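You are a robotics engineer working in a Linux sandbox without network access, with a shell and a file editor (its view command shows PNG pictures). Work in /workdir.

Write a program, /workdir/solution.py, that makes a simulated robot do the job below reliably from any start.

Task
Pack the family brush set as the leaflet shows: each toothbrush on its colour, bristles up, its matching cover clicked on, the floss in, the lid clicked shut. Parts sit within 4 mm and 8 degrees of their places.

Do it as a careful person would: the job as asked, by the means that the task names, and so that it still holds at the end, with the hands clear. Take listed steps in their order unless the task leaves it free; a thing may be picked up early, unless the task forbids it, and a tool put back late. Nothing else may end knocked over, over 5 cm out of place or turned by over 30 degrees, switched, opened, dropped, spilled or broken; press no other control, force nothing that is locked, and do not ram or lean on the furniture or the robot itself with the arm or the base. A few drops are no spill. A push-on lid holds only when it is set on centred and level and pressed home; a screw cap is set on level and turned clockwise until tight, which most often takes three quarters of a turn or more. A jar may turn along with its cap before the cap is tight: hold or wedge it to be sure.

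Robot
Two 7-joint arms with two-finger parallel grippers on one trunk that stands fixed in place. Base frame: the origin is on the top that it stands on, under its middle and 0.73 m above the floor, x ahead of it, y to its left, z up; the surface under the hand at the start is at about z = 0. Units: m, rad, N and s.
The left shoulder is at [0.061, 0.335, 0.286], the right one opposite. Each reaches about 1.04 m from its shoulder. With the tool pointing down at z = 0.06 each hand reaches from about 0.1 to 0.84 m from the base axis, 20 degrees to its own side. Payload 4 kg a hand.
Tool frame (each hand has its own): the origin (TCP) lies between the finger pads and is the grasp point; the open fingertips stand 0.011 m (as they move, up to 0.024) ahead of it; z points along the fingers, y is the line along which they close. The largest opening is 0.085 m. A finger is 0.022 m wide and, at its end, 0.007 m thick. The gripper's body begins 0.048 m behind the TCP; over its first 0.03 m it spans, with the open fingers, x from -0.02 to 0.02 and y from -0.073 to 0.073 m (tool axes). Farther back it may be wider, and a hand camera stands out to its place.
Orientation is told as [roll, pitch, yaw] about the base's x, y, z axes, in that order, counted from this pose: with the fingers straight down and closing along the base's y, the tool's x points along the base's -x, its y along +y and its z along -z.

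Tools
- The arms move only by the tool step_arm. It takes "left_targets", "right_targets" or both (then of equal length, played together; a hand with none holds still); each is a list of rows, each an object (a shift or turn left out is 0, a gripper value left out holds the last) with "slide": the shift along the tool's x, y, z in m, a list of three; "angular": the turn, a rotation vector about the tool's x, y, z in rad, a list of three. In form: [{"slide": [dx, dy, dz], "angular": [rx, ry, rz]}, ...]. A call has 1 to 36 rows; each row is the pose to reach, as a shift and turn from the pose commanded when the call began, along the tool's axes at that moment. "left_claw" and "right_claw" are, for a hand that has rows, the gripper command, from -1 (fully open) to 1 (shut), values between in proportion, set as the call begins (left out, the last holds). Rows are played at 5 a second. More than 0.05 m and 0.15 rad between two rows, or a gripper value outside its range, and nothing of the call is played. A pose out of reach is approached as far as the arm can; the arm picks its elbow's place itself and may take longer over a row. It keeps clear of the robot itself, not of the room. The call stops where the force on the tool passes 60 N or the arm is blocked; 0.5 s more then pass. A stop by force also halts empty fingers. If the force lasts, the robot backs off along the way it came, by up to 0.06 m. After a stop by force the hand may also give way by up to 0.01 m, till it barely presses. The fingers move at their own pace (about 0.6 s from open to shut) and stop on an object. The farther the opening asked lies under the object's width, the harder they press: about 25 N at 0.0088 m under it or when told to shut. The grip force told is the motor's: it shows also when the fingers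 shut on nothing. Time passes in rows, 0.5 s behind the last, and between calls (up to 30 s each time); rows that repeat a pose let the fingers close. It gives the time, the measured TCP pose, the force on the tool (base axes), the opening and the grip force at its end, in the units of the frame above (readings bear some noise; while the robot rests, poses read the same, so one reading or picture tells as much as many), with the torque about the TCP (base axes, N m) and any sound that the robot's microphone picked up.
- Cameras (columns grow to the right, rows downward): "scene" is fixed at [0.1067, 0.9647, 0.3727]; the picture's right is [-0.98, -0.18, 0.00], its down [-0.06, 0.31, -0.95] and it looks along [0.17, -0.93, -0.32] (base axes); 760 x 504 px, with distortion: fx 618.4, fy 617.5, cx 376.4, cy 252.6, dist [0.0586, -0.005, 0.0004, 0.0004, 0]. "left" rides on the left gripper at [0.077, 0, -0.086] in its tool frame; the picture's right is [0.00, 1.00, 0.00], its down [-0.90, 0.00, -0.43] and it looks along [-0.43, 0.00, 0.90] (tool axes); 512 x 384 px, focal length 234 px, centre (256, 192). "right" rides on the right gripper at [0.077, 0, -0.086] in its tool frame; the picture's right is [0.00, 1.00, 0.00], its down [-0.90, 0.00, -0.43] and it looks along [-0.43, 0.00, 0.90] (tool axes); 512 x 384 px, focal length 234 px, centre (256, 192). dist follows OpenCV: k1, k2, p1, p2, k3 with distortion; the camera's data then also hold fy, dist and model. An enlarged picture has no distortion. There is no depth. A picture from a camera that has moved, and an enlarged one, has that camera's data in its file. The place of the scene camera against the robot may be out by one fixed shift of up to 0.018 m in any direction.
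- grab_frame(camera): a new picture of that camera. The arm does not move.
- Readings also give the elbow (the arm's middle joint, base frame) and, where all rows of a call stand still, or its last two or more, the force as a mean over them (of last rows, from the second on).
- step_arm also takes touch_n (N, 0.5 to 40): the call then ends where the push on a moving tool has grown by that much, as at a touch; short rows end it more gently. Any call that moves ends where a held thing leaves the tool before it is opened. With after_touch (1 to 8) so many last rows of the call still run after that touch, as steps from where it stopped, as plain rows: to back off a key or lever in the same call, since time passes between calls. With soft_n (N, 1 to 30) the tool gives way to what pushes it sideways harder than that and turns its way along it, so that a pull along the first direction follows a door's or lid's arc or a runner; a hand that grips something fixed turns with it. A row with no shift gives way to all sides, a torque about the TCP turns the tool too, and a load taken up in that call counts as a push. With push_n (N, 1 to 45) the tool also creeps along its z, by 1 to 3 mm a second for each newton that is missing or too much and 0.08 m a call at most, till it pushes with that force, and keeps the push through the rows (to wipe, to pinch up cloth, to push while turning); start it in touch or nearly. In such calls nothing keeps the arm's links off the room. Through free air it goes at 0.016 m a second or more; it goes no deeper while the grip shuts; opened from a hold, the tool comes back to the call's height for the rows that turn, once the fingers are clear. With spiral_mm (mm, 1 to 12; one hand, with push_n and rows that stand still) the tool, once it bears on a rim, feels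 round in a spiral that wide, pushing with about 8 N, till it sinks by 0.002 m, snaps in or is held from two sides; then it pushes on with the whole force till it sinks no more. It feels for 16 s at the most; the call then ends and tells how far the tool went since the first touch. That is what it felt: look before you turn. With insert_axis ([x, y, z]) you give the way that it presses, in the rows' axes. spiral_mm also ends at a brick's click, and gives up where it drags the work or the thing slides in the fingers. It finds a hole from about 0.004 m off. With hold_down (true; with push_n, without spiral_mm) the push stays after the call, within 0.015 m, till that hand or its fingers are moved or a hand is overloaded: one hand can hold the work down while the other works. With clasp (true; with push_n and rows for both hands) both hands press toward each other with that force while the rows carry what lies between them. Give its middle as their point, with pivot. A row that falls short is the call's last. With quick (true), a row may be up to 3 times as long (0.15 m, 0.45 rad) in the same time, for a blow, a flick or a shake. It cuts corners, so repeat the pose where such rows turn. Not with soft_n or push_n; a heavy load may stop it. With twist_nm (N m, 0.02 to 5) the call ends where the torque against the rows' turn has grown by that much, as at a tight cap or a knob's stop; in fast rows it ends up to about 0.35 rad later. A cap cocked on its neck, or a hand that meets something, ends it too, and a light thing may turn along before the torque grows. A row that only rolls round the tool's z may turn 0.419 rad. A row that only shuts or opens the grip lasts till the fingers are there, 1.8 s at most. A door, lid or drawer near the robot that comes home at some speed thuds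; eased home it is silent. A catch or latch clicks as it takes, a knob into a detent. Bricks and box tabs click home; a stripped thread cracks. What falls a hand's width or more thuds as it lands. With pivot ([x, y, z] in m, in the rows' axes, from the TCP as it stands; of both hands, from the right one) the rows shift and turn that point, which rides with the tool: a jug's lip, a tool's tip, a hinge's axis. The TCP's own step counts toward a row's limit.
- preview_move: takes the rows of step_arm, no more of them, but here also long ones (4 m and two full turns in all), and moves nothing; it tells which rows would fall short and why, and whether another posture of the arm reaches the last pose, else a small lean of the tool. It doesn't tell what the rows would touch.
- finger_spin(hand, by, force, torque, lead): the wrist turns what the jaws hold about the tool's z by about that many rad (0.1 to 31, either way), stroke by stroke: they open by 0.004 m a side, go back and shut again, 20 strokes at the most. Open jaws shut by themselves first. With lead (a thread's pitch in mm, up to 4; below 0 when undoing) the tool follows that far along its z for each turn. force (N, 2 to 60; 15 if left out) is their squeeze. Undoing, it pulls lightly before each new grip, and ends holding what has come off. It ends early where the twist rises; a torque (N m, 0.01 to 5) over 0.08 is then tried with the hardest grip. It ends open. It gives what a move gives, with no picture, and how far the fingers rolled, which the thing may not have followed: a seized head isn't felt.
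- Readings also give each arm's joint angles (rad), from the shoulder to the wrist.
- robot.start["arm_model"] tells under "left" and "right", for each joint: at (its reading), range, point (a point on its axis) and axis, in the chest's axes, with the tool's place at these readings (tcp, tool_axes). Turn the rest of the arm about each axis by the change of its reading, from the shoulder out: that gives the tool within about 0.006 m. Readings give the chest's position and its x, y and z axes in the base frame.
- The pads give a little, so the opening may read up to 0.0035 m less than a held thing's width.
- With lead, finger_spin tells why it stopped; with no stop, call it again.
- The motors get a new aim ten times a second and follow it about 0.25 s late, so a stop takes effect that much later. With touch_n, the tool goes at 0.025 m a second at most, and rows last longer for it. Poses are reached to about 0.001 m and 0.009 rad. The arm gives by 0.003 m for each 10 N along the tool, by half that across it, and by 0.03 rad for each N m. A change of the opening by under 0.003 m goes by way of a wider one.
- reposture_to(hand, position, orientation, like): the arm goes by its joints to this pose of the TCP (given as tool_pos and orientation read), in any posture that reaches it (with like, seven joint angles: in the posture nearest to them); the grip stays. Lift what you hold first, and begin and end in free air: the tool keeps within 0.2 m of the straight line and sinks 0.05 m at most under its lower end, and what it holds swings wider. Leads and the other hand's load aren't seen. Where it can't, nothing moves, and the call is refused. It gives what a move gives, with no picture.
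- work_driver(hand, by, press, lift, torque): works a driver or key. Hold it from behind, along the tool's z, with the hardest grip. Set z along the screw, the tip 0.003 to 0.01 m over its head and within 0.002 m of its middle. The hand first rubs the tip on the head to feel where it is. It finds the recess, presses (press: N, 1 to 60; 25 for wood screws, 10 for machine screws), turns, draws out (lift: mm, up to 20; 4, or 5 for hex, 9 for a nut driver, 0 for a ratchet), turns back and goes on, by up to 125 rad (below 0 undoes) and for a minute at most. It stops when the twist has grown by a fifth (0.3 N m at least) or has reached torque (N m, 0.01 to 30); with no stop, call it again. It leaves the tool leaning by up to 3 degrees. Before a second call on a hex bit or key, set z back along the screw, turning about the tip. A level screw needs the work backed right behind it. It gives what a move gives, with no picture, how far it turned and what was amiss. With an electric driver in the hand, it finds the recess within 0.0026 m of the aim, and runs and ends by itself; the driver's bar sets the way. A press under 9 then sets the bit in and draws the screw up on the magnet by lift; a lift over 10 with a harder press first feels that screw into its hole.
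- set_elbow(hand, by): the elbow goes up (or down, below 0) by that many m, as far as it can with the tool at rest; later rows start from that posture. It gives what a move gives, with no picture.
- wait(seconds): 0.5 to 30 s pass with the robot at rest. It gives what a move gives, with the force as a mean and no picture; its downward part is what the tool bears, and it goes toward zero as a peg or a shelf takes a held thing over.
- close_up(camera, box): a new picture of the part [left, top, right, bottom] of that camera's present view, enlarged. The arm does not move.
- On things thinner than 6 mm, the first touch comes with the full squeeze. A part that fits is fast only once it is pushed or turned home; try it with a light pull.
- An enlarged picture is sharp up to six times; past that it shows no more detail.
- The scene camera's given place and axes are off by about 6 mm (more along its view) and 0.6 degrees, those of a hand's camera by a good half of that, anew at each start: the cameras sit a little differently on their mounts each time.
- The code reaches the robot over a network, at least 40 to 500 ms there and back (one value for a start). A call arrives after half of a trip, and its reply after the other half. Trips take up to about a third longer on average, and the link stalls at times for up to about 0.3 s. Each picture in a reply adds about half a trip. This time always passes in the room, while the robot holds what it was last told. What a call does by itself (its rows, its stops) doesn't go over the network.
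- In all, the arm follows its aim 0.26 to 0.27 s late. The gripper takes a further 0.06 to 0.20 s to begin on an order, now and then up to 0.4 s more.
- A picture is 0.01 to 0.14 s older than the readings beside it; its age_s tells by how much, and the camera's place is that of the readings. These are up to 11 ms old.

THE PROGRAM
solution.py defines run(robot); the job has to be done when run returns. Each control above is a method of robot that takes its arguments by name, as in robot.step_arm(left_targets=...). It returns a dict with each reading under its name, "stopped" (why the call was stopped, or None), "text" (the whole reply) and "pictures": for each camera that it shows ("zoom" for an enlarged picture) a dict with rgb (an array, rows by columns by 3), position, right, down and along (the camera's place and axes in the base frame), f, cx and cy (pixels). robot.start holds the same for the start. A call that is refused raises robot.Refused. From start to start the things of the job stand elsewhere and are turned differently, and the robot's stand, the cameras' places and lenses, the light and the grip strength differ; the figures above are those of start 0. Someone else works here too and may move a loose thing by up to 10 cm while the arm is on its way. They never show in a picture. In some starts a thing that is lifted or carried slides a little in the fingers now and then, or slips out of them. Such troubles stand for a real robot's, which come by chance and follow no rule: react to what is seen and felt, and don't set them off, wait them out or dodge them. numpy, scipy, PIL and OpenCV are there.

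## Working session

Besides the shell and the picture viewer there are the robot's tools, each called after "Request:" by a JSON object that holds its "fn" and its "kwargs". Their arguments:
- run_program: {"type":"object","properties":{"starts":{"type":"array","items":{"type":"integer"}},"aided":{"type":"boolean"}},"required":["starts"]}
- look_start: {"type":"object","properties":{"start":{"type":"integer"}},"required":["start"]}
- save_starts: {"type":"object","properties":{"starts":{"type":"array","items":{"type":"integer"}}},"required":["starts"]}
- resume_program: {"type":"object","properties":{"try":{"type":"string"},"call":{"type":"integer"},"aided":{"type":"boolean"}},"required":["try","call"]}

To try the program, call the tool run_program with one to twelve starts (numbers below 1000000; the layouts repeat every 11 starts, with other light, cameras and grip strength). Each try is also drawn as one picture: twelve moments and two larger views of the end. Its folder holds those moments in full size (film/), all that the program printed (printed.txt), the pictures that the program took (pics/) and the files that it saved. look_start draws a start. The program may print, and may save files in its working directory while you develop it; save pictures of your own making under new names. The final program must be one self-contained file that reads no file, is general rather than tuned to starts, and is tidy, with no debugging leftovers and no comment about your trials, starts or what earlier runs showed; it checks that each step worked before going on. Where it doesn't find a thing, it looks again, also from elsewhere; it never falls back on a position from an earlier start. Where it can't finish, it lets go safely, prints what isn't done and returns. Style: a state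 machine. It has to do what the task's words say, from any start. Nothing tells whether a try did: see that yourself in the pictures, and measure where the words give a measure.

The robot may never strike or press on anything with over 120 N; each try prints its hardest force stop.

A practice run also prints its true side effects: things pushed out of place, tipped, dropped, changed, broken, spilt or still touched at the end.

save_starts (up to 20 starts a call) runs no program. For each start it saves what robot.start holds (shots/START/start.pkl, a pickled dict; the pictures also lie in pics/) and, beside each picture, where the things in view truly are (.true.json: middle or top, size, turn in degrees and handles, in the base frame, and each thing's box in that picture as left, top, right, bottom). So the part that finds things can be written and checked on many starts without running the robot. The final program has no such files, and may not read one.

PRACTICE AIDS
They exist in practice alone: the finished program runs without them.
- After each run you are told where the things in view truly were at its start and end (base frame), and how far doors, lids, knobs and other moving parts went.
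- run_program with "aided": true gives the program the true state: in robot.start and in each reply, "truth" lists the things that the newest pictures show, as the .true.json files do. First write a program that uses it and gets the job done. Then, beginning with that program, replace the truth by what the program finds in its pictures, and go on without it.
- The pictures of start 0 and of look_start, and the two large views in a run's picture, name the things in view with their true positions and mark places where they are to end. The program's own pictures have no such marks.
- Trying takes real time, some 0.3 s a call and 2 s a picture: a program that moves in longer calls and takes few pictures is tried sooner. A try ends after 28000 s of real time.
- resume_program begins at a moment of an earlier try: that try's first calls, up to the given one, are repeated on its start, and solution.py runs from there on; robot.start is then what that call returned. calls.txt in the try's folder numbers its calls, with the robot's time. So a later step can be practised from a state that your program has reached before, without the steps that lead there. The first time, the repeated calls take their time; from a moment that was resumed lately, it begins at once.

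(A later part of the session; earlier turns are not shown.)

View /tmp/m.png

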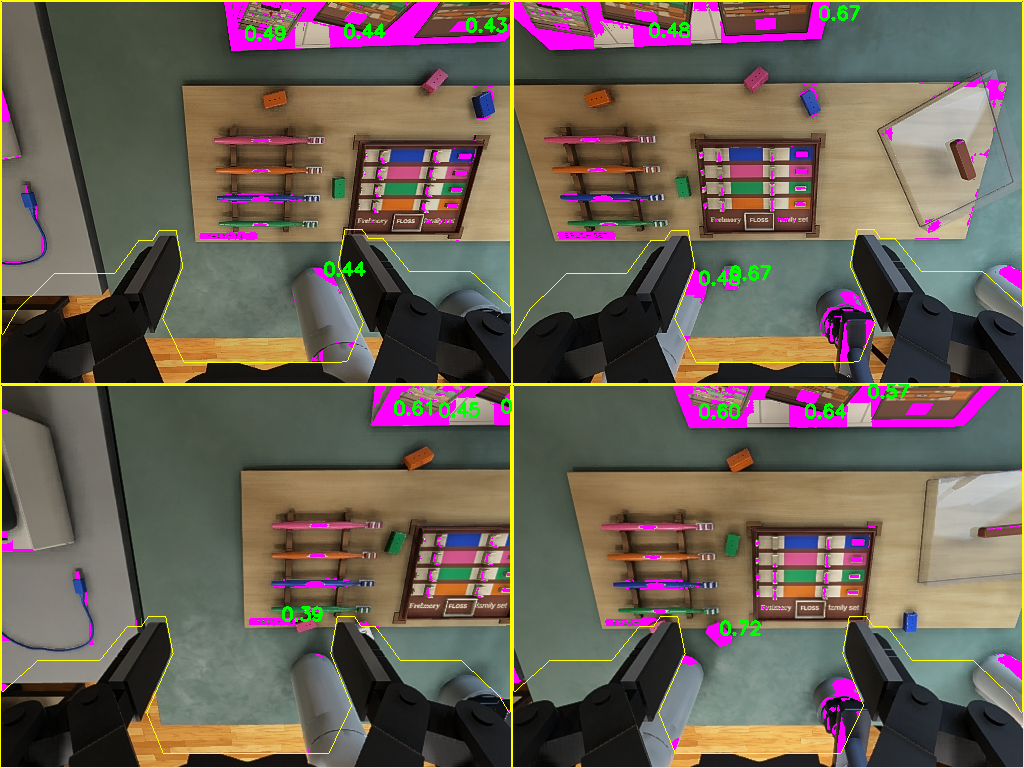

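```bash
cd /workdir; ls; wc -l src/*; cat build; cat src/10_geometry.py src/15_models.py
```

```text
__pycache__
build
dev
pics
py
runs
shots
solution.py
src
start0
  125 src/10_geometry.py
  100 src/15_models.py
  337 src/20_vision.py
  270 src/30_motion.py
  145 src/35_parts.py
  195 src/38_cell.py
  108 src/39_plan.py
  305 src/40_job.py
 1585 total
#!/bin/sh
cd /workdir; if [ "$1" = final ]; then cat src/* > solution.py; else cat src/* dev/hooks.py > solution.py; fi; python -m pyflakes solution.py 2>/dev/null; python -m py_compile solution.py
"""Packs the family brush set: brushes, head covers, floss, lid.

Lengths are in metres and angles in radians; poses are 4 x 4 matrices. The case's frame has its origin on the
table under the case's middle, x across the lanes (away from the floss pocket) and y from the heads to the tails.
A part's frame has its origin in the part's middle, x along it and z out of its top.
"""
import contextlib
import enum
import functools
import itertools
from dataclasses import dataclass, replace

import cv2
import numpy as np
from scipy.optimize import linear_sum_assignment
from scipy.spatial.transform import Rotation

MM = 1e-3
X, Y, Z = np.eye(3)


class Setback(Exception):
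    """A step did not work; the job goes on by looking again."""


# ---------------------------------------------------------------------------------------------------- geometry

def shift(x=0.0, y=0.0, z=0.0):
    pose = np.eye(4)
    pose[:3, 3] = x, y, z
    return pose


def turn(vector):
    pose = np.eye(4)
    pose[:3, :3] = cv2.Rodrigues(np.asarray(vector, float))[0]
    return pose


def placed(pose, position):
    pose = pose.copy()
    pose[:3, 3] = position
    return pose


def nudged(pose, step):
    """The pose shifted by step[:3] and turned by step[3:], both along its own axes."""
    return pose @ placed(turn(step[3:]), step[:3])


def raised(pose, height):
    return shift(z=height) @ pose


def inverse(pose):
    result = np.eye(4)
    result[:3, :3] = pose[:3, :3].T
    result[:3, 3] = -pose[:3, :3].T @ pose[:3, 3]
    return result


def apply(pose, points):
    return np.asarray(points) @ pose[:3, :3].T + pose[:3, 3]


def rotation_vector(pose):
    return Rotation.from_matrix(pose[:3, :3]).as_rotvec()


def gap(first, second):
    """Distance and angle between two poses."""
    between = inverse(first) @ second
    return np.linalg.norm(between[:3, 3]), np.arccos(np.clip((np.trace(between) - 2) / 2, -1, 1))


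def unit(vector):
    return vector / np.maximum(np.linalg.norm(vector, axis=-1, keepdims=True), 1e-12)


def wrap(angle):
    return (angle + np.pi) % (2 * np.pi) - np.pi


def swing(source, target):
    """The rotation vector of the shortest turn from one direction to another."""
    axis = np.cross(source, target)
    return unit(axis) * np.arctan2(np.linalg.norm(axis), source @ target)


def heading(pose):
    return np.arctan2(pose[1, 0], pose[0, 0])


def tilt(pose):
    return np.arccos(np.clip(pose[2, 2], -1, 1))


def levelled(pose):
    return placed(turn(heading(pose) * Z), pose[:3, 3])


def corners(x, y, z):
    """The corners of a box given by three ranges in millimetres."""
    return np.array(list(itertools.product(x, y, z)), float) * MM


def lattice(x, y, z, spacing):
    axes = [np.linspace(low, high, 1 + int(np.ceil((high - low) / spacing))) for low, high in (x, y, z)]
    return np.stack(np.meshgrid(*axes), -1).reshape(-1, 3)


DOWN = np.diag([-1.0, 1.0, -1.0, 1.0])
HALF_TURN = turn(np.pi * Z)


def tool_pose(position, yaw, pitch=0.0):
    """A tool that points down; a positive pitch lifts its camera."""
    return placed(turn(yaw * Z) @ turn(pitch * Y) @ DOWN, position)


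def lean_and_yaw(tool):
    lean = swing(-Z, tool[:3, 2])
    return lean, heading(turn(-lean) @ tool @ DOWN)


# ------------------------------------------------------------------------------------------- the set, as convex pieces

COLOURS = ("orange", "green", "pink", "blue")
LANES = (-27.3, 2.7, 32.7, 62.7)
FLOOR, BOARD_TOP = 13.5, 10.2
LEAFLET_SLOPE, LEAFLET_HEIGHT = 2.2, 0.28
PRINTED_UNDER, SOLID, PRINTED_ON_TOP = -1, 0, 1


@dataclass(frozen=True, eq=False)
class Piece:
    """A convex piece; the cameras look for its outline if it has a tint."""
    points: np.ndarray
    tint: str = None
    layer: int = SOLID

    def at(self, pose):
        return Piece(apply(pose, self.points), self.tint, self.layer)


def around(middle, size):
    return middle - size / 2, middle + size / 2


def oval(x, y, z):
    angles = np.linspace(0, 2 * np.pi, 12, endpoint=False)
    return np.c_[np.mean(x) + np.ptp(x) / 2 * np.cos(angles), np.mean(y) + np.ptp(y) / 2 * np.sin(angles),
                 np.full(len(angles), z)] * MM


def rounded(x, y, z, radius):
    """A box with rounded edges."""
    core = corners(*((low + radius, high - radius) for low, high in (x, y, z)))
    fan = unit(np.array(list(itertools.product((0, 1), repeat=3))[1:], float))
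    return (core[:, None] + radius * MM * np.sign(core - core.mean(0))[:, None] * fan).reshape(-1, 3)


def case_shape(colours):
    pieces = [Piece(corners(x, y, (FLOOR, 28))) for x, y in (((-89, -84), (-106, 106)), ((84, 89), (-106, 106)),
                                                             ((-89, 89), (-106, -101)), ((-89, 89), (101, 106)))]
    for lane, colour in zip(LANES, colours):
        pieces += [Piece(corners(around(lane, 22), y, (FLOOR,)), colour, PRINTED_UNDER)
                   for y in ((-94.2, -54), (-8.2, 49.9))]
        pieces += [Piece(corners(around(lane, 8), (-84, -65), (FLOOR, 20))),
                   Piece(corners(around(lane, 8), (92, 96), (FLOOR, 28)))]
        for y in ((-28, -20), (62, 70)):
            pieces += [Piece(corners(around(lane + side, 3), y, (FLOOR, 31.5))) for side in (-8, 8)]
            pieces.append(Piece(corners(around(lane, 19), y, (FLOOR, 20))))
    return pieces


CASE_FLOOR = [Piece(corners((-89, 89), (-106, 106), (FLOOR - 0.2,)), "maroon"),
              *(Piece(corners(around(lane, 22), (-54, 96), (FLOOR - 0.1,)), "white") for lane in LANES),
              Piece(corners((-78, -45), (-27, 27), (FLOOR, 18)), "white")]
BOARD = corners((-105, 175), (-400, 400), (0, BOARD_TOP))
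FIXTURES = [BOARD, corners((-89, 89), (-106, 106), (BOARD_TOP, FLOOR)), corners((-78, -45), (-27, 27), (FLOOR, 19.5)),
            *(corners(around(x, 18), around(y, 18), (BOARD_TOP, 19)) for x in (-88, 88) for y in (-105, 105)),
            *(corners((-79, 109), around(y, 10), (BOARD_TOP, 23)) for y in (226, 316))]

# Along the handle: place, width, underside, top.
HANDLE = ((-63, 5.2, -4.3, 1.0), (-52, 5.4, -4.2, 1.3), (-35, 9.7, -4.8, 2.4), (-22, 12.2, -5.2, 2.5),
          (-10, 12.3, -5.4, 2.3), (22, 10.6, -5.4, 2.3), (55, 12.1, -5.5, 2.6), (75, 9.7, -4.8, 1.6), (90.7, 7.3, -4.5, 0.9))
HEAD_MIDDLE = -76.6


def handle_shape(colour):
    rings = [oval((low, high), around(0, width), place)[:, ::-1] for place, width, low, high in HANDLE]
    thumb_pad = np.r_[corners((-0.3, 29.3), around(0, 3.4), (2.1,)), corners((8, 21), around(0, 5.6), (2.1,))]
    return [*(Piece(np.r_[first, second], colour) for first, second in zip(rings, rings[1:])),
            Piece(thumb_pad, "white", PRINTED_ON_TOP)]


def brush_shape(colour):
    pieces = handle_shape(colour)
    pieces.append(Piece(rounded(around(HEAD_MIDDLE, 27.2), around(0, 10.8), (-4.6, -0.5), 1.5), "white"))
    for number in range(-2, 3):
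        tuft = corners(around(HEAD_MIDDLE + 4.52 * number, 3.5), around(0, 8.4), (-0.5, 4.5))
        pieces.append(Piece(tuft, "white" if number % 2 else colour))
    return pieces


def cover_shape(colour):
    length = around(0, 36)
    return [Piece(rounded(length, around(0, 19), (3.75, 6.75), 1.4), colour),
            Piece(corners(length, around(0, 19), (-1.2, 3.75)), colour),
            *(Piece(corners(length, around(side, 2.4), (-6.75, 0)), colour) for side in (-8.3, 8.3)),
            *(Piece(oval(around(x, 2), around(0, 2), 6.75), "ink", PRINTED_ON_TOP) for x in (-8, 0, 8))]


def floss_shape():
    letters = (corners(around(-15, 2.6), (-6.6, 5.4), (9,)), corners(around(-8.8, 2.6), (-6.6, 6.4), (9,)),
               oval(around(-1.5, 8.4), (-6.6, 2.5), 9))
    return [Piece(rounded(around(0, 48), around(0, 28), around(0, 18), 3.7), "white"),
            *(Piece(letter, "ink", PRINTED_ON_TOP) for letter in letters)]


def lid_shape():
    """The lid is clear, so the cameras see it by its handle, whose middle is the origin of its frame."""
    return [Piece(rounded(around(0, 69.5), around(0, 15.6), around(0, 13.7), 3.4), "maroon")]
```

```bash
cd /workdir; cat src/20_vision.py
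```

```text
# ------------------------------------------------------------------------------------------------------ vision

# For each tint: its range of hues in degrees, its least saturation in shade and in light, and its least brightness.
HUES = {"orange": ((8, 33), (0.8, 0.5), 25), "green": ((68, 175), (0.42, 0.42), 12), "pink": ((305, 364), (0.33, 0.33), 35),
        "blue": ((205, 255), (0.35, 0.35), 20), "maroon": ((-18, 22), (0.22, 0.22), 30)}
TINTS = (*HUES, "white", "ink")
TINT_NUMBER = {None: 0} | {tint: number + 1 for number, tint in enumerate(TINTS)}
# Whether a tint may be lost against a backdrop; under the clear lid, orange and pink look much like maroon.
ALIKE = np.array([[tint == backdrop or tint == "maroon" and backdrop in ("orange", "pink") for backdrop in TINT_NUMBER]
                  for tint in TINT_NUMBER])

CREAM = np.array([195.0, 185.0, 162.0])
FREE = np.array([0.02, 0.02, 0.01, 0.6, 0.6, 0.6])
NEARLY_LEVEL = np.array([0.02, 0.02, 0.01, 0.002, 0.02, 0.6])
LEVEL = np.array([0.02, 0.02, 0.01, 1e-4, 1e-4, 0.6])
SLIDING = np.array([0.02, 0.02, 1e-4, 1e-4, 1e-4, 0.3])
HELD = np.array([0.0004, 0.0004, 0.0003, 0.002, 0.004, 0.004])
SLID = np.array([0.004, 0.0004, 0.003, 0.002, 0.1, 0.004])
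MOUNT_ERROR = np.array([0.004, 0.004, 0.004, 0.006, 0.006, 0.006])
WIDE_SEARCH, NARROW_SEARCH = (8, 6, 4, 3, 2), (3, 2, 1.5, 1.5)


def sample(image, pixels):
    pixels = pixels.astype(np.float32)
    return cv2.remap(image, pixels[..., 0], pixels[..., 1], cv2.INTER_LINEAR, borderMode=cv2.BORDER_REPLICATE)


def fill(image, polygon, value):
    cv2.fillConvexPoly(image, np.round(np.clip(polygon, -2e4, 2e4) * 16).astype(np.int32), value, shift=4)


def hull(pixels):
    return cv2.convexHull(pixels.astype(np.float32), returnPoints=False)[:, 0]


def finger_pieces(opening):
    inner, tip = opening / 2 / MM - 0.3, fingertip(opening) / MM + 0.7
    finger = [corners((-12, 12), (inner, inner + 8.5), (tip - 39, tip)),
              corners((-12, 12), (inner + 4, inner + 15), (tip - 39, tip - 8)),
              np.r_[corners((-19, 19), (inner, inner + 30), (tip - 50, tip - 36)), corners((-20, 20), (12, 62), (-62,))],
              corners((-22, 36), (0, 45), (-75, -62))]
    return [points * (1, side, 1) for points in finger for side in (-1, 1)]


class Picture:
    """A hand camera's picture, with what is known to hide things in it or to lie behind them."""

    def __init__(self, shot, arm, scenery=()):
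        self.arm, self.raw = arm, shot["rgb"]
        axes = Rotation.from_matrix(np.c_[shot["right"], shot["down"], shot["along"]])
        self.nominal = placed(turn(axes.as_rotvec()), shot["position"])
        self.focal, self.centre = shot["f"], np.array([shot["cx"], shot["cy"]]) - 0.5
        self.tool, self.opening = self.nominal @ inverse(CAMERA_ON_TOOL), arm.opening
        self.allow_for(scenery)

    def allow_for(self, scenery):
        """Balances the colours, and notes for each pixel the height and tint of the known thing that shows there."""
        self.rgb = (self.raw * self.arm.gains).astype(np.float32)
        self.likeness = functools.lru_cache(maxsize=None)(self.rate)
        self.tops, self.backdrop = (np.zeros(self.rgb.shape[:2], kind) for kind in (np.float32, np.uint8))
        for piece in sorted(scenery, key=lambda piece: piece.points[:, 2].max()):
            self.draw(piece.points, piece.points[:, 2].max(), piece.tint)
        for points in finger_pieces(self.opening):
            self.draw(apply(self.tool, points), 1.0, None)
        self.tops[[0, 1, -2, -1]] = self.tops[:, [0, 1, -2, -1]] = 1.0

    @property
    def camera(self):
        return self.nominal @ self.arm.mount

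    def pixels(self, points):
        """Where points, given in the camera's frame, show."""
        return self.centre + self.focal * points[..., :2] / np.maximum(points[..., 2:], 0.005)

    def project(self, points):
        return self.pixels(apply(inverse(self.camera), points))

    def ground(self, pixels, height):
        camera = self.camera
        rays = np.c_[(pixels - self.centre) / self.focal, np.ones(len(pixels))] @ camera[:3, :3].T
        return camera[:3, 3] + rays * (height - camera[2, 3]) / np.minimum(rays[:, 2:], -0.05)

    def draw(self, points, top, tint):
        pixels = self.project(points)
        polygon = pixels[hull(pixels)]
        fill(self.tops, polygon, float(top))
        fill(self.backdrop, polygon, TINT_NUMBER[tint])

    def rate(self, tint):
        """How much each pixel looks like the tint, from 0 to 1. White and ink are judged against their surroundings."""
        smooth = cv2.GaussianBlur(self.rgb, (0, 0), 0.6)
        hue, saturation, brightness = cv2.split(cv2.cvtColor(smooth, cv2.COLOR_RGB2HSV))

        def contrast(image, operation, size):
            size = int(size * self.focal / self.camera[2, 3]) | 1
            return (image + 25) / (cv2.morphologyEx(image, operation, np.ones((size, size), np.uint8)) + 25)

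        if tint == "white":
            greenness = smooth @ (-0.5, 1, -0.5) / (brightness + 10)
            margins = [(contrast(smooth.min(2), cv2.MORPH_OPEN, 0.04) - 1.4) / 0.3, (0.065 - greenness) / 0.06,
                       (np.interp(brightness, (80, 190), (0.33, 0.22)) - saturation) / 0.2]
        elif tint == "ink":
            margins = [(0.75 - contrast(smooth, cv2.MORPH_CLOSE, 0.006).min(2)) / 0.3]
        else:
            (low, high), least, dimmest = HUES[tint]
            margins = [((high - low) / 2 - np.abs((hue - (low + high) / 2 + 180) % 360 - 180)) / 12,
                       (saturation - np.interp(brightness, (40, 200), least)) / 0.2, (brightness - dimmest) / 20]
        return np.clip(0.5 + np.min(margins, 0), 0, 1).astype(np.float32)

    def news(self, tint):
        """The likeness to the tint, wherever no known thing accounts for it."""
        known = cv2.dilate(ALIKE[TINT_NUMBER[tint], self.backdrop].astype(np.uint8), np.ones((5, 5), np.uint8))
        return self.likeness(tint) * ((self.tops < 1) & (known == 0))

    def stencil(self, points, middle, cell):
        """Weights on a level grid about the middle: positive in the points' silhouette, negative in a band around it."""
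        polygon = (self.ground(self.project(middle + points), middle[2]) - middle)[:, :2] / cell
        band = int(np.ceil(0.004 / cell))
        half = int(np.abs(polygon).max()) + band + 2
        inside = np.zeros((2 * half + 1,) * 2, np.float32)
        fill(inside, polygon[hull(polygon)] + half, 1.0)
        outside = cv2.dilate(inside, np.ones((2 * band + 1,) * 2, np.uint8)) - inside
        return inside / inside.sum() - outside / outside.sum()

    def outline(self, shape, pose, spacing):
        """Points on the shape's visible outlines, with their outward directions in the picture and their tints."""
        view = inverse(self.camera) @ pose
        facing = view[:3, 2] @ unit(view[:3, 3]) < -0.2
        pieces = sorted((piece for piece in shape if facing or piece.layer != PRINTED_ON_TOP),
                        key=lambda piece: (piece.layer, -np.linalg.norm(apply(view, piece.points.mean(0)))))
        drawn, found = np.full(self.tops.shape, len(pieces), np.uint8), []
        tints = np.array([TINT_NUMBER[piece.tint] for piece in pieces] + [0])
        for number, piece in enumerate(pieces):
            pixels = self.pixels(apply(view, piece.points))
            ring = hull(pixels)
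            fill(drawn, pixels[ring], number)
            if piece.tint:
                following = np.roll(ring, -1)
                sides = pixels[following] - pixels[ring]
                lengths = np.linalg.norm(sides, axis=1)
                along = np.arange(spacing / 2, lengths.sum(), spacing)
                side = np.searchsorted(np.cumsum(lengths), along)
                share = ((np.cumsum(lengths)[side] - along) / lengths[side])[:, None]
                found.append(np.c_[share * piece.points[ring[side]] + (1 - share) * piece.points[following[side]],
                                   unit(sides[side])[:, ::-1] * (1, -1), np.full(len(side), number)])
        points, normals, numbers = np.split(np.concatenate(found), (3, 5), axis=1)
        numbers, pixels = numbers[:, 0].astype(int), self.pixels(apply(view, points))
        inner, outer = (tuple(np.clip(np.round(pixels + step * normals).astype(int)[:, ::-1], 0,
                                      np.subtract(drawn.shape, 1)).T) for step in (-1.0, 2.0))
        tint, height = tints[numbers], apply(pose, points)[:, 2] + 0.003
        keep = ((drawn[inner] == numbers) & (tints[drawn[outer]] != tint)
                & ((drawn[outer] < numbers) | (drawn[outer] == len(pieces)) & ~ALIKE[tint, self.backdrop[outer]])
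                & (np.maximum(self.tops[inner], self.tops[outer]) < height))
        return points[keep], normals[keep], tint[keep]


def matches(pictures, tint, box, lean, middle, reach, rises=(0.0,)):
    """Poses about the middle in which the leaning box covers the tint and has none around it, the best score first."""
    length = np.ptp(box[:, 0])
    cell = max(length / 60, reach / 160, 0.0012)
    steps = np.arange(-reach, reach, cell)
    plane = np.stack(np.broadcast_arrays(steps, steps[:, None], 0.0), -1)
    news, poses, scores = [picture.news(tint) for picture in pictures], [], []
    for centre in (middle + rise * Z for rise in rises):
        maps = [sample(image, picture.project(centre + plane)) for image, picture in zip(news, pictures)]
        for yaw in np.arange(0, np.pi, min(0.012 / length, 0.26)):
            attitude = turn(yaw * Z) @ turn(lean)
            poses.append(placed(attitude, centre) @ shift(*-box.mean(0)))
            stencils = [picture.stencil(apply(attitude, box - box.mean(0)), centre, cell) for picture in pictures]
            scores.append(np.mean([cv2.filter2D(image, -1, stencil, borderType=cv2.BORDER_CONSTANT)
                                   for image, stencil in zip(maps, stencils)], 0))
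    best, choice = np.max(scores, 0), np.argmax(scores, 0)
    peaks = np.argwhere((best == cv2.dilate(best, np.ones((int(0.04 / cell) | 1,) * 2, np.uint8))) & (best > 0.15))
    return sorted(((best[peak], shift(*plane[peak]) @ poses[choice[peak]]) for peak in map(tuple, peaks)),
                  key=lambda match: -match[0])


class Edges:
    """The outline of a shape, paired with the nearest edges of the same tint in one picture."""

    def __init__(self, picture, shape, pose, reach):
        self.picture = picture
        self.pixel = max(apply(inverse(picture.camera), pose[:3, 3])[2], 0.05) / picture.focal
        points, normals, tints = picture.outline(shape, pose, max(1.2 * MM / self.pixel, 3))
        pixels = picture.project(apply(pose, points))
        steps = np.arange(-np.ceil(reach / self.pixel) - 1, np.ceil(reach / self.pixel) + 2)
        offsets = np.full(len(points), np.inf)
        for tint, number in TINT_NUMBER.items():
            if (chosen := tints == number).any():
                lines = pixels[chosen, None] + steps[:, None] * normals[chosen, None]
                profile = sample(picture.likeness(tint), lines)
                before, after = profile[:, :-1], profile[:, 1:]
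                leaves = (before > 0.5) & (after <= 0.5) & (sample(picture.tops, lines)[:, 1:] < 0.5)
                places = np.where(leaves, steps[:-1] + (before - 0.5) / np.maximum(before - after, 1e-6), np.inf)
                offsets[chosen] = places[np.arange(len(places)), np.abs(places).argmin(1)]
        found = np.isfinite(offsets)
        self.sought, self.points, self.normals = len(points), points[found], normals[found]
        self.pixels = self.sharpened(pixels[found] + offsets[found, None] * self.normals)

    def sharpened(self, pixels):
        """Moves each edge to where the colour is halfway between its two sides."""
        if not len(pixels):
            return pixels
        profile = sample(self.picture.rgb, pixels[:, None] + np.arange(-2.5, 3)[:, None] * self.normals[:, None])
        contrast = profile[:, 0] - profile[:, -1]
        inside = np.einsum("nsc,nc->ns", profile - profile[:, -1:], contrast) / ((contrast ** 2).sum(1)[:, None] + 1)
        return pixels + np.clip(np.clip(inside, 0, 1).sum(1) - 3, -1.5, 1.5)[:, None] * self.normals

    def misses(self, pose, mount=None):
        camera = self.picture.camera if mount is None else self.picture.nominal @ mount
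        pixels = self.picture.pixels(apply(inverse(camera) @ pose, self.points))
        return ((pixels - self.pixels) * self.normals).sum(1) * self.pixel


def solve(misses, step, spread, noise):
    """Robust least squares; the step is expected to be zero within its spread."""
    for _ in range(2):
        miss = misses(step)
        slopes = np.stack([(misses(step + 1e-5 * axis) - miss) / 1e-5 for axis in np.eye(len(step))], 1)
        change = np.zeros(len(step))
        for _ in range(3):
            weighted = slopes.T / (noise ** 2 + 4 * (miss + slopes @ change) ** 2)
            change = -np.linalg.solve(weighted @ slopes + np.diag(spread ** -2), weighted @ miss + step / spread ** 2)
        step = step + change
    return step


@dataclass
class Fit:
    """A pose, and how many of the outline points that were sought for it lie on an edge."""
    pose: np.ndarray
    hits: int
    sought: int

    @property
    def share(self):
        return self.hits / max(self.sought, 20)

    @property
    def merit(self):
        return self.hits - (self.sought - self.hits)


def fit(pictures, shape, guess, spread=FREE, reaches=WIDE_SEARCH + NARROW_SEARCH, axes=None):
    """Moves the shape from the guess until its outlines lie on the pictures' edges.

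    The spread tells how far it is likely to be off along and about its own axes, or those of another pose.
    """
    axes = guess if axes is None else axes
    offset, step, edges = inverse(axes) @ guess, np.zeros(6), []
    for reach in reaches:
        edges = [Edges(picture, shape, nudged(axes, step) @ offset, reach * MM) for picture in pictures]
        step = solve(lambda step: np.concatenate([each.misses(nudged(axes, step) @ offset) for each in edges]),
                     step, spread, reach * MM / 2)
    pose = nudged(axes, step) @ offset
    return Fit(pose, sum(int((np.abs(each.misses(pose)) < max(0.7 * MM, 1.5 * each.pixel)).sum()) for each in edges),
               sum(each.sought for each in edges))


def best_fit(pictures, shape, guesses, spread=FREE, flips=()):
    """The best fit from any of the guesses, or their flips; exactly level, unless the pictures speak against that."""
    def best(poses, reaches, count):
        return sorted((fit(pictures, shape, pose, spread, reaches) for pose in poses), key=lambda each: -each.merit)[:count]

    poses = [each.pose for each in best([*guesses, *(pose @ flip for pose in guesses for flip in flips)], WIDE_SEARCH, 3)]
    found, = best(poses + [poses[0] @ flip for flip in flips], NARROW_SEARCH, 1)
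    if tilt(found.pose) < 0.25:
        level = fit(pictures, shape, levelled(found.pose), LEVEL, NARROW_SEARCH)
        if level.share > found.share - 0.05:
            return level
    return found


def calibrate(pictures, shape, case):
    """The camera's true place on its mount and the case's pose, from pictures of the case; also the share of hits."""
    alone = np.array([0.01, 0.01, 0.005, 0.02, 0.02, 0.1])
    edges = [Edges(picture, shape, fit([picture], shape, case, alone, (14, 10) + WIDE_SEARCH + NARROW_SEARCH).pose, MM)
             for picture in pictures]

    def misses(step):
        return np.concatenate([each.misses(nudged(case, step[:6]), nudged(np.eye(4), step[6:])) for each in edges])

    step = np.zeros(12)
    for noise in (20, 8, 4):
        step = solve(misses, step, np.r_[0.02, 0.02, 0.001, 1e-4, 1e-4, 0.2, MOUNT_ERROR], noise * MM)
    share = (np.abs(misses(step)) < MM).sum() / max(sum(each.sought for each in edges), 1)
    return nudged(np.eye(4), step[6:]), nudged(case, step[:6]), share


def white_balance(pictures, case):
    """The gains that give the cream between the lanes' patches its true colour."""
    spots = apply(case, [[(lane * MM + x, y, FLOOR * MM) for x in (-0.005, 0.005) for y in (-0.048, -0.042)]
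                         for lane in LANES])
    seen = np.concatenate([sample(picture.raw, picture.project(spots)).reshape(-1, 3) for picture in pictures])
    return CREAM / np.maximum(np.median(seen, 0), 40)


def find_case(picture):
    """How well the case's pattern of patches matches in a wide picture, its pose there and the lanes' colours."""
    cell, half = 0.003, 42
    xs, ys = np.arange(-0.05, 0.75, cell), np.arange(-0.75, 0.75, cell)
    pixels = picture.project(np.stack(np.broadcast_arrays(xs, ys[:, None], FLOOR * MM), -1))
    coloured = sample(np.max([picture.likeness(colour) for colour in COLOURS], 0) * (picture.tops < 1), pixels)
    patches = [piece.points for piece in case_shape(COLOURS) if piece.tint]
    best = (-1, None)
    for yaw in np.radians(np.arange(0, 360, 5)):
        pattern = np.zeros((2 * half + 1,) * 2, np.float32)
        for patch in patches:
            polygon = apply(turn(yaw * Z), patch)[:, :2] / cell + half
            fill(pattern, polygon[hull(polygon)], 1.0)
        match = cv2.matchTemplate(coloured, pattern - 0.3, cv2.TM_CCORR) / (0.7 * pattern.sum())
        _, score, _, (column, row) = cv2.minMaxLoc(match)
        if score > best[0]:
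            best = score, shift(xs[column + half], ys[row + half]) @ turn(yaw * Z)
    spots = picture.project(apply(best[1], [[(lane * MM, y * MM, FLOOR * MM) for y in range(0, 45, 4)] for lane in LANES]))
    votes = np.array([sample(picture.likeness(colour), spots).mean(1) for colour in COLOURS])
    return *best, [COLOURS[number] for number in linear_sum_assignment(-votes.T)[1]]


def find_leaflet(pictures, case):
    """Heights over the relief's cells: behind the board, a steep ramp starts wherever the table is hidden."""
    cell = 4
    xs, ys = (origin + np.arange(0, size, cell) * MM for origin, size in zip(Relief.ORIGIN, Relief.SIZE))
    points = np.stack(np.broadcast_arrays(xs[:, None], ys, 0.0), -1)
    beyond = apply(inverse(case), points)[..., 0] - BOARD[:, 0].max()
    hidden = np.zeros(beyond.shape, bool)
    for picture in pictures:
        pixels = picture.project(points)
        red, green, _ = cv2.split(sample(picture.rgb, pixels) + 8)
        warmth, seen = np.log(red / green), (sample(picture.tops, pixels) < 0.5) & (beyond > 0.008)
        if (near := seen & (beyond < 0.03)).any():
            warm = cv2.medianBlur((seen & (warmth > np.median(warmth[near]) + 0.15)).astype(np.uint8), 3)
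            hidden |= cv2.morphologyEx(warm, cv2.MORPH_OPEN, np.ones((5, 21), np.uint8)) > 0
    ramp = np.minimum(np.cumsum(np.maximum.accumulate(hidden, 0), 0) * cell * MM * LEAFLET_SLOPE, LEAFLET_HEIGHT)
    return cv2.resize(ramp.astype(np.float32), Relief.SIZE[::-1])
```

```bash
cd /workdir; cat src/30_motion.py src/35_parts.py
```

```text
# ------------------------------------------------------------------------------------------------ room and arms

WIDE_OPEN = 0.085
CAMERA_ON_TOOL = shift(0.077, 0, -0.086) @ turn(-0.4444 * Y) @ turn(np.pi / 2 * Z)
TOOL_LENGTH, UPPER_ARM, FOREARM = 0.3095, 0.4208, 0.3143
NEAR_REACH, FAR_REACH = 0.257, 0.718
GIVE = np.array([0.15, 0.15, 0.4]) * MM     # of the tool, for each newton


def fingertip(opening):
    """How far the fingertips stand ahead of the tool's origin."""
    return 0.024 - 0.93 * (0.057 - np.sqrt(0.057 ** 2 - (opening / 2 - 0.005) ** 2))


@functools.lru_cache(maxsize=None)
def hand_points(narrow, wide):
    """Points on the fingers and on the rest of a hand whose opening moves between two widths."""
    fingers, body = [], []
    for opening in (narrow, wide):
        inner, tip = opening / 2, fingertip(opening)
        for back, thickness in ((0, 7.2), (9, 13), (22, 15)):
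            height = (tip - back * MM,) * 2
            fingers.append(lattice((-0.0113, 0.0113), (inner, inner + thickness * MM), height, 0.003))
        body.append(lattice((-0.018, 0.018), (inner, inner + 0.026), (tip - 0.04,) * 2, 0.013))
    body.append(lattice((-0.02, 0.02), (0, 0.063 + 0.12 * wide), (-0.078, -0.048), 0.02))
    body.append(lattice((0.066, 0.098), (0, 0.012), (-0.111, -0.081), 0.016))
    body.append(lattice((0.04, 0.08), (0, 0.045), (-0.18, -0.145), 0.025))
    around = np.linspace(0, np.pi, 7)
    for back in np.arange(0.085, 0.37, 0.03):
        radius = 0.04 if back < 0.13 else 0.048 if back < 0.25 else 0.065
        body.append(np.c_[radius * np.cos(around), radius * np.sin(around), np.full(len(around), -back)])
    return tuple(np.concatenate(side + [points * (1, -1, 1) for points in side]) for side in (fingers, body))


class Relief:
    """The height of everything on the table, as a map with one cell a millimetre."""
    ORIGIN, SIZE = np.array([-0.2, -0.9]), (1100, 1800)

    def __init__(self, solids, leaflet):
        self.height = np.zeros(self.SIZE, np.float32)
        for solid in sorted(solids, key=lambda points: points[:, 2].max()):
            cells = np.round((solid[:, 1::-1] - self.ORIGIN[::-1]) / MM).astype(np.int32)
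            cv2.fillConvexPoly(self.height, cv2.convexHull(cells), float(solid[:, 2].max()))
        self.height = np.maximum(self.height, leaflet)
        self.padded = cv2.dilate(self.height, np.ones((13, 13), np.uint8)) + 0.004

    def cells(self, points):
        cells = np.clip(np.round((points[..., :2] - self.ORIGIN) / MM).astype(int), 0, np.subtract(self.SIZE, 1))
        return cells[..., 0], cells[..., 1]

    def clearance(self, points, padded=False):
        return float((points[:, 2] - (self.padded if padded else self.height)[self.cells(points)]).min())

    def fits(self, tool, narrow, wide=None, spare=0.001):
        fingers, body = hand_points(round(narrow, 3), round(wide or narrow, 3))
        return self.clearance(apply(tool, fingers)) >= spare and self.clearance(apply(tool, body), True) >= 0

    def passes(self, tool, opening, load=None):
        """Whether the hand, with the points of its load, has room to travel through this pose."""
        points = np.concatenate(hand_points(round(opening, 3), round(opening, 3)) + (() if load is None else (load,)))
        return self.clearance(apply(tool, points), True) >= 0.002


class Arm:
    """One arm. Every move is reckoned from the measured pose and checked on arrival."""

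    def __init__(self, link, name):
        self.link, self.name = link, name
        start, model = link.reply, link.reply["arm_model"][name]
        self.shoulder = np.array(model["point"][1]) @ np.array(start["chest axes"]) + start["chest position"]
        self.sense = np.sign(model["axis"][0][2])
        shot = start["pictures"][name]
        self.focal, self.frame = shot["f"], np.array(shot["rgb"].shape[1::-1], float)
        self.mount, self.bias, self.gains, self.case = np.eye(4), np.eye(4), np.ones(3), None

    def reading(self, name):
        return self.link.reply[f"{self.name}_{name}"]

    @property
    def told_pose(self):
        angles = Rotation.from_euler("xyz", self.reading("orientation"))
        return placed(turn(angles.as_rotvec()) @ DOWN, self.reading("tool_pos"))

    @property
    def pose(self):
        return self.told_pose @ self.bias

    @property
    def opening(self):
        return self.reading("grip_width")

    @property
    def force(self):
        return np.array(self.reading("wrist_force"))

    @property
    def askew(self):
        """Whether the elbow has wandered far from its upright plane."""
        return abs(self.reading("joint angles")[2]) > 0.7

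    def wrist(self, tool):
        return tool[:3, 3] - TOOL_LENGTH * tool[:3, 2] - self.shoulder

    def bearing(self, tool):
        wrist = self.wrist(tool)
        return np.arctan2(wrist[1], wrist[0])

    def twist(self, tool):
        """The last joint's angle for this pose, counted from the middle of its range."""
        return wrap(lean_and_yaw(tool)[1] - self.bearing(tool) - np.pi)

    def posture(self, tool):
        """Rough joint angles for this pose, with the elbow up."""
        wrist, bearing = self.wrist(tool), self.bearing(tool)
        elbow = np.arccos(np.clip((wrist @ wrist - UPPER_ARM ** 2 - FOREARM ** 2) / (2 * UPPER_ARM * FOREARM), -1, 1))
        shoulder = (np.arctan2(np.hypot(*wrist[:2]), wrist[2])
                    - np.arctan2(FOREARM * np.sin(elbow), UPPER_ARM + FOREARM * np.cos(elbow)))
        slope = shoulder + elbow
        forearm = np.array([np.sin(slope) * np.cos(bearing), np.sin(slope) * np.sin(bearing), np.cos(slope)])
        bend = np.arccos(np.clip(forearm @ tool[:3, 2], -1, 1))
        return [self.sense * bearing, shoulder, 0.0, elbow, 0.0, bend, self.sense * self.twist(tool)]

    def strain(self, tool):
        """Zero for an easy pose, more near the arm's limits, infinite beyond them."""
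        reach = np.linalg.norm(self.wrist(tool))
        if not NEAR_REACH <= reach <= FAR_REACH:
            return np.inf
        joints = self.posture(tool)
        margins = np.array([(reach - NEAR_REACH) / 0.04, (FAR_REACH - reach) / 0.03,
                            (1.95 - joints[5]) / 0.2, (2.9 - abs(joints[6])) / 0.4])
        return np.inf if margins.min() < 0 else float(np.maximum(1 - margins, 0).sum())

    def way(self, stations, stride=0.04, swivel=0.13):
        """Rows from the present pose through the stations, turning the way that the wrist allows."""
        here, rows = self.pose, []
        joint = self.sense * self.reading("joint angles")[6]
        twist = joint + wrap(self.twist(here) - joint)
        for station in stations:
            if np.allclose(station, here) and station is not stations[-1]:
                continue
            (lean, yaw), (next_lean, next_yaw) = lean_and_yaw(here), lean_and_yaw(station)
            spin = self.twist(station) - twist + wrap(self.bearing(station) - self.bearing(here))
            if gap(here, station)[1] < 0.1:
                spin = wrap(next_yaw - yaw)
            distance = np.linalg.norm(station[:3, 3] - here[:3, 3])
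            count = int(np.ceil(max(distance / stride, np.hypot(spin, np.linalg.norm(next_lean - lean)) / swivel, 1)))
            for share in np.arange(1, count + 1) / count:
                row = placed(turn(lean + share * (next_lean - lean)) @ turn((yaw + share * spin) * Z) @ DOWN,
                             here[:3, 3] + share * (station[:3, 3] - here[:3, 3]))
                wrist = self.wrist(row)
                lack = np.sqrt(max(NEAR_REACH ** 2 - wrist[2] ** 2, 0)) - np.hypot(*wrist[:2])
                if lack > 0 and share < 1 and distance > 0.08:
                    row[:2, 3] += lack * unit(wrist[:2])
                rows.append(row)
            twist += spin - wrap(self.bearing(station) - self.bearing(here))
            here = station
        return rows

    def targets(self, rows):
        """The rows as seen from the present pose, with turns that count on past half a circle."""
        back, angular, targets = inverse(self.pose), np.zeros(3), []
        for row in rows:
            short = rotation_vector(back @ row)
            angular = min(short, short - 2 * np.pi * unit(short), key=lambda vector: np.linalg.norm(vector - angular))
            targets.append({"slide": (back @ row)[:3, 3].tolist(), "angular": angular.tolist()})
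        return {f"{self.name}_targets": targets}

    def reaches(self, rows):
        keep = np.unique(np.linspace(0, len(rows) - 1, min(len(rows), 36)).round().astype(int))
        try:
            return "fall short" not in self.link.ask("preview_move", **self.targets([rows[i] for i in keep]))["text"]
        except Setback:
            return False

    def play(self, rows, opening=None, **options):
        """Plays the rows; returns why they were stopped, or None."""
        if opening is not None:
            options[f"{self.name}_claw"] = float(np.clip(1 - 2 * opening / WIDE_OPEN, -1, 1))
        while rows:
            start = self.pose
            count = min([36] + [number for number, row in enumerate(rows) if gap(start, row)[1] > 2.9])
            part, rows = rows[:count], rows[count:]
            if stopped := self.link.call("step_arm", **self.targets(part), **options)["stopped"]:
                return stopped
            distance, angle = gap(self.pose, part[-1])
            if distance > 0.008 + 0.02 * gap(start, part[-1])[0] or angle > 0.04:
                raise Setback(f"the {self.name} arm fell short by {distance / MM:.0f} mm and {angle:.2f} rad")
            if rows:
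                rows = self.way(rows[:1]) + rows[1:]
        return None

    def follow(self, rows, opening=None):
        if stopped := self.play(rows, opening):
            raise Setback(stopped)

    def move(self, *stations, opening=None, stride=0.02):
        self.follow(self.way(stations, stride), opening)

    def feel(self, tool, force, stride):
        """Moves until the pose is reached or the tool meets something; tells whether it met something."""
        stopped = self.play(self.way([tool], stride, 0.03), touch_n=force)
        if stopped and "left the tool" in stopped:
            raise Setback(stopped)
        return bool(stopped)

    def set_fingers(self, opening):
        self.play([self.pose], opening)

    def nudge(self, step):
        """A small shift along the base's axes, on top of whatever push the tool is exerting."""
        self.follow([shift(*step) @ self.pose] * 2)

    def steer(self, spot):
        """Moves level to a spot close by, against the friction in the joints."""
        for _ in range(2):
            if np.linalg.norm(error := spot[:2] - self.pose[:2, 3]) > 0.4 * MM:
                self.nudge(error)

    def press(self, force, lowest, clicks):
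        """Presses straight down in short steps; ends at the force, the height or a click beyond that count."""
        spot = self.pose[:2, 3]
        for _ in range(25):
            push = self.force
            if push[2] >= force or self.pose[2, 3] <= lowest or self.link.clicks > clicks:
                break
            aside = GIVE[:2] * (push[:2] - np.clip(push[:2], -1, 1)) + 0.4 * (spot - self.pose[:2, 3])
            self.nudge((*aside, -1.2 * MM))

    def ease(self):
        """Takes the push off what the tool is pressing on."""
        for _ in range(4):
            if self.force[2] > 1.5:
                self.nudge(GIVE * self.force)

    def picture(self, scenery=(), subject=None):
        """A picture of the whole view, or an enlarged one of the subject's points."""
        if subject is None:
            shot = self.link.call("grab_frame", camera=self.name)["pictures"][self.name]
        else:
            points = apply(inverse(self.pose @ CAMERA_ON_TOOL @ self.mount), subject)
            pixels = np.clip(self.frame / 2 + self.focal * points[:, :2] / np.maximum(points[:, 2:], 0.01), 0, self.frame)
            size = self.frame * np.clip((np.ptp(pixels, axis=0) / self.frame).max(), 0.2, 1)
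            corner = np.clip((pixels.min(0) + pixels.max(0) - size) / 2, 0, self.frame - size)
            shot = self.link.call("close_up", camera=self.name, box=[int(edge) for edge in (*corner, *corner + size)]
                                  )["pictures"]["zoom"]
        picture = Picture(shot, self, scenery)
        # The camera's place tells the tool's pose more exactly than the tool's own readings do.
        self.bias = inverse(self.told_pose) @ picture.tool
        return picture


class Link:
    """The robot, with its newest readings and the number of clicks heard so far."""

    def __init__(self, robot):
        self.robot, self.reply, self.clicks = robot, dict(robot.start), 0

    def ask(self, control, **arguments):
        try:
            reply = getattr(self.robot, control)(**arguments)
        except self.robot.Refused as refusal:
            raise Setback(f"{control} was refused: {refusal}") from None
        self.clicks += any(sound in str(reply.get("heard")) for sound in ("snap", "click"))
        return reply

    def call(self, control, **arguments):
        self.reply.update(self.ask(control, **arguments))
        return self.reply


# ------------------------------------------------------------------------------------------ parts and their grips

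@dataclass(frozen=True, eq=False)
class Grip:
    """The tool's pose in a part's frame, the part's width between the pads, and how much the grip is disliked."""
    tool: np.ndarray
    width: float
    cost: float


def packing_grips(sides, places, depths, pitches):
    """Grips from above; a side is the tool's yaw, the width and a cost. Earlier places and depths are preferred."""
    return [Grip(tool_pose((place * MM, 0, (11 * abs(np.sin(pitch)) - depth) * MM), yaw, pitch)
                 @ shift(z=-fingertip(width * MM)), width * MM, cost + 0.2 * first + 0.3 * second + 2 * abs(pitch))
            for yaw, width, cost in sides for first, place in enumerate(places) for second, depth in enumerate(depths)
            for pitch in {sign * pitch for pitch in pitches for sign in (-1, 1)}]


def turning_grips(sides, box):
    """Grips from all round, with which a part can be turned over or taken from a tight spot."""
    grips = []
    for (yaw, width, _), pitch in itertools.product(sides, np.radians(np.arange(-180, 180, 15))):
        tool = tool_pose((0, 0, 0), yaw, pitch)
        pad = apply(inverse(tool), box * (1 - 0.3 * np.abs(tool[:3, 2])))[:, 2].min() / MM
        for (depth, cost), aside in itertools.product(((4, 0.5), (1.5, 0.7), (-1, 1.2), (-3.5, 2.0)), (0, 6, -6)):
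            if depth - pad > 2.5:
                grips.append(Grip(tool @ shift(aside * MM, 0, depth * MM - fingertip(width * MM)), width * MM,
                                  cost + 0.15 * abs(aside)))
    return grips


def across(width, cost=0.0):
    return [(0.0, width, 0.0), (np.pi, width, cost)]


def lengthwise(length, cost=0.0):
    return [(np.pi / 2, length, cost), (-np.pi / 2, length, cost)]


@dataclass(frozen=True, eq=False)
class Kind:
    """What parts of one kind have in common."""
    solids: list
    patch: np.ndarray   # the box in which it shows its tint
    height: float       # of that box, while the part lies about
    leans: list         # how it may lie, apart from half turns
    grips: list
    turning: list
    entry: float        # how far above its seat it may first touch something
    top: tuple          # where along it, and how high above its middle, fingertips can press on it
    force: float        # with which it is seated
    clicks: bool = False
    symmetric: bool = False

    def points(self):
        box = self.solids[0]
        return lattice(*zip(box.min(0), box.max(0)), 0.008)

    @property
    def presses(self):
        return packing_grips(across(0), self.top[:1], (-self.top[1],), (0, 0.1, 0.2, 0.3))


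COVER_BOX, FLOSS_BOX, LID_HANDLE = (corners(*(around(0, side) for side in size))
                                    for size in ((36, 19, 13.5), (48, 28, 18), (70, 16, 14)))
COVER_ON_BRUSH = shift(HEAD_MIDDLE * MM, 0, 1.6 * MM)
ROLLS = [roll * X for roll in np.radians((0, 35, -35, 90))]
TUMBLES = ROLLS + [pitch * Y for pitch in np.radians((30, -30, 90))]

BRUSH = Kind([corners((-90, 91), around(0, 12.6), around(0, 11))], corners((-63, 91), around(0, 9), (-4, 2)), 0.024, ROLLS,
             packing_grips(across(12, 0.6), (5, 16, -5, 27, 38), (8, 6, 4, 2.5), (0, 0.15, 0.3, 0.45, 0.6, 0.75)), [],
             entry=0.013, top=(14, 2.3), force=6)
COVERED_BRUSH = replace(BRUSH, solids=[*BRUSH.solids, apply(COVER_ON_BRUSH, COVER_BOX)],
                        patch=corners((-95, 91), around(0, 11), (-4, 2)), top=(HEAD_MIDDLE, 8.35))
COVER = Kind([COVER_BOX], COVER_BOX, 0.017, TUMBLES,
             packing_grips(across(19), (0, 4, -4), (-1.5, -2.5), (0, 0.1, 0.2, 0.3)),
             turning_grips(across(19) + lengthwise(36), COVER_BOX),
             entry=0.011, top=(0, 6.75), force=20, clicks=True, symmetric=True)
FLOSS = Kind([FLOSS_BOX], FLOSS_BOX * 0.93, 0.019, TUMBLES,
             packing_grips(across(28) + lengthwise(48, 0.3), (0,), (2, -0.5), (0, 0.15, 0.3)),
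             turning_grips(across(28) + lengthwise(48), FLOSS_BOX), entry=0.008, top=(0, 9), force=6)
LID = Kind([corners(around(0, 209), around(0, 175), (-36, -7)), LID_HANDLE], LID_HANDLE * 0.93, 0.046, ROLLS[:1],
           packing_grips(across(16), (0,), (5,), (0, 0.1, 0.2, 0.3)), [],
           entry=0.02, top=(0, 6.85), force=30, clicks=True, symmetric=True)


@dataclass(eq=False)
class Part:
    name: str
    kind: Kind
    tint: str
    shape: list
    seat: np.ndarray            # in the case's frame
    brush: "Part" = None        # the brush that a cover belongs on
    pose: np.ndarray = None     # where it was last seen, if it is believed to be there still
    hint: np.ndarray = None     # where to look for it first otherwise
    missing: bool = False
    pressed: bool = False       # with the fingertips, since it was last put down
    clicked: bool = False
    packed: bool = False
    attempts: int = 0

    @property
    def outline(self):
        return np.concatenate([piece.points for piece in self.shape])

    def lose(self, hint):
        self.pose, self.hint, self.packed = None, hint, False

    def put_on(self, cover):
        """From now on, this brush and its cover are one part."""
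        self.name, self.kind = f"covered {self.name}", COVERED_BRUSH
        self.shape = handle_shape(self.tint) + [piece.at(COVER_ON_BRUSH) for piece in cover.shape]

    def ways_round(self, pose):
        return [pose, pose @ HALF_TURN] if self.kind.symmetric else [pose]

    def locate(self, pictures, spot, reach, guesses):
        """Fits its shape, from the guesses and from the poses near the spot that suit its silhouette best."""
        kind, middle = self.kind, self.kind.patch.mean(0)
        suited = sorted((match for lean in kind.leans
                         for match in matches(pictures, self.tint, kind.patch, lean, spot, reach, (-0.01, 0.0, 0.01))[:1]),
                        key=lambda match: -match[0])
        if not (guesses := [*guesses, *(pose for _, pose in suited[:4])]):
            return None
        if kind is LID:
            return best_fit(pictures, self.shape, guesses, NEARLY_LEVEL)
        flips = [shift(middle[0]) @ turn(np.pi * axis) @ shift(-middle[0]) for axis in (X, Y, Z)]
        return best_fit(pictures, self.shape, guesses, FREE, flips)


def packing_list(colours):
    """The parts in the leaflet's order."""
    def seat(x, y, z, yaw=np.pi / 2):
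        return shift(x * MM, y * MM, z * MM) @ turn(yaw * Z)

    brushes = [Part(f"{colour} brush", BRUSH, colour, brush_shape(colour), seat(lane, -0.6, 25.5))
               for lane, colour in zip(LANES, colours)]
    covers = [Part(f"{brush.tint} cover", COVER, brush.tint, cover_shape(brush.tint), brush.seat @ COVER_ON_BRUSH, brush)
              for brush in brushes]
    return [*brushes, *covers, Part("floss", FLOSS, "white", floss_shape(), seat(-61.7, 0, 22.5, -np.pi / 2)),
            Part("lid", LID, "maroon", lid_shape(), seat(0, 0, 48.8))]
```

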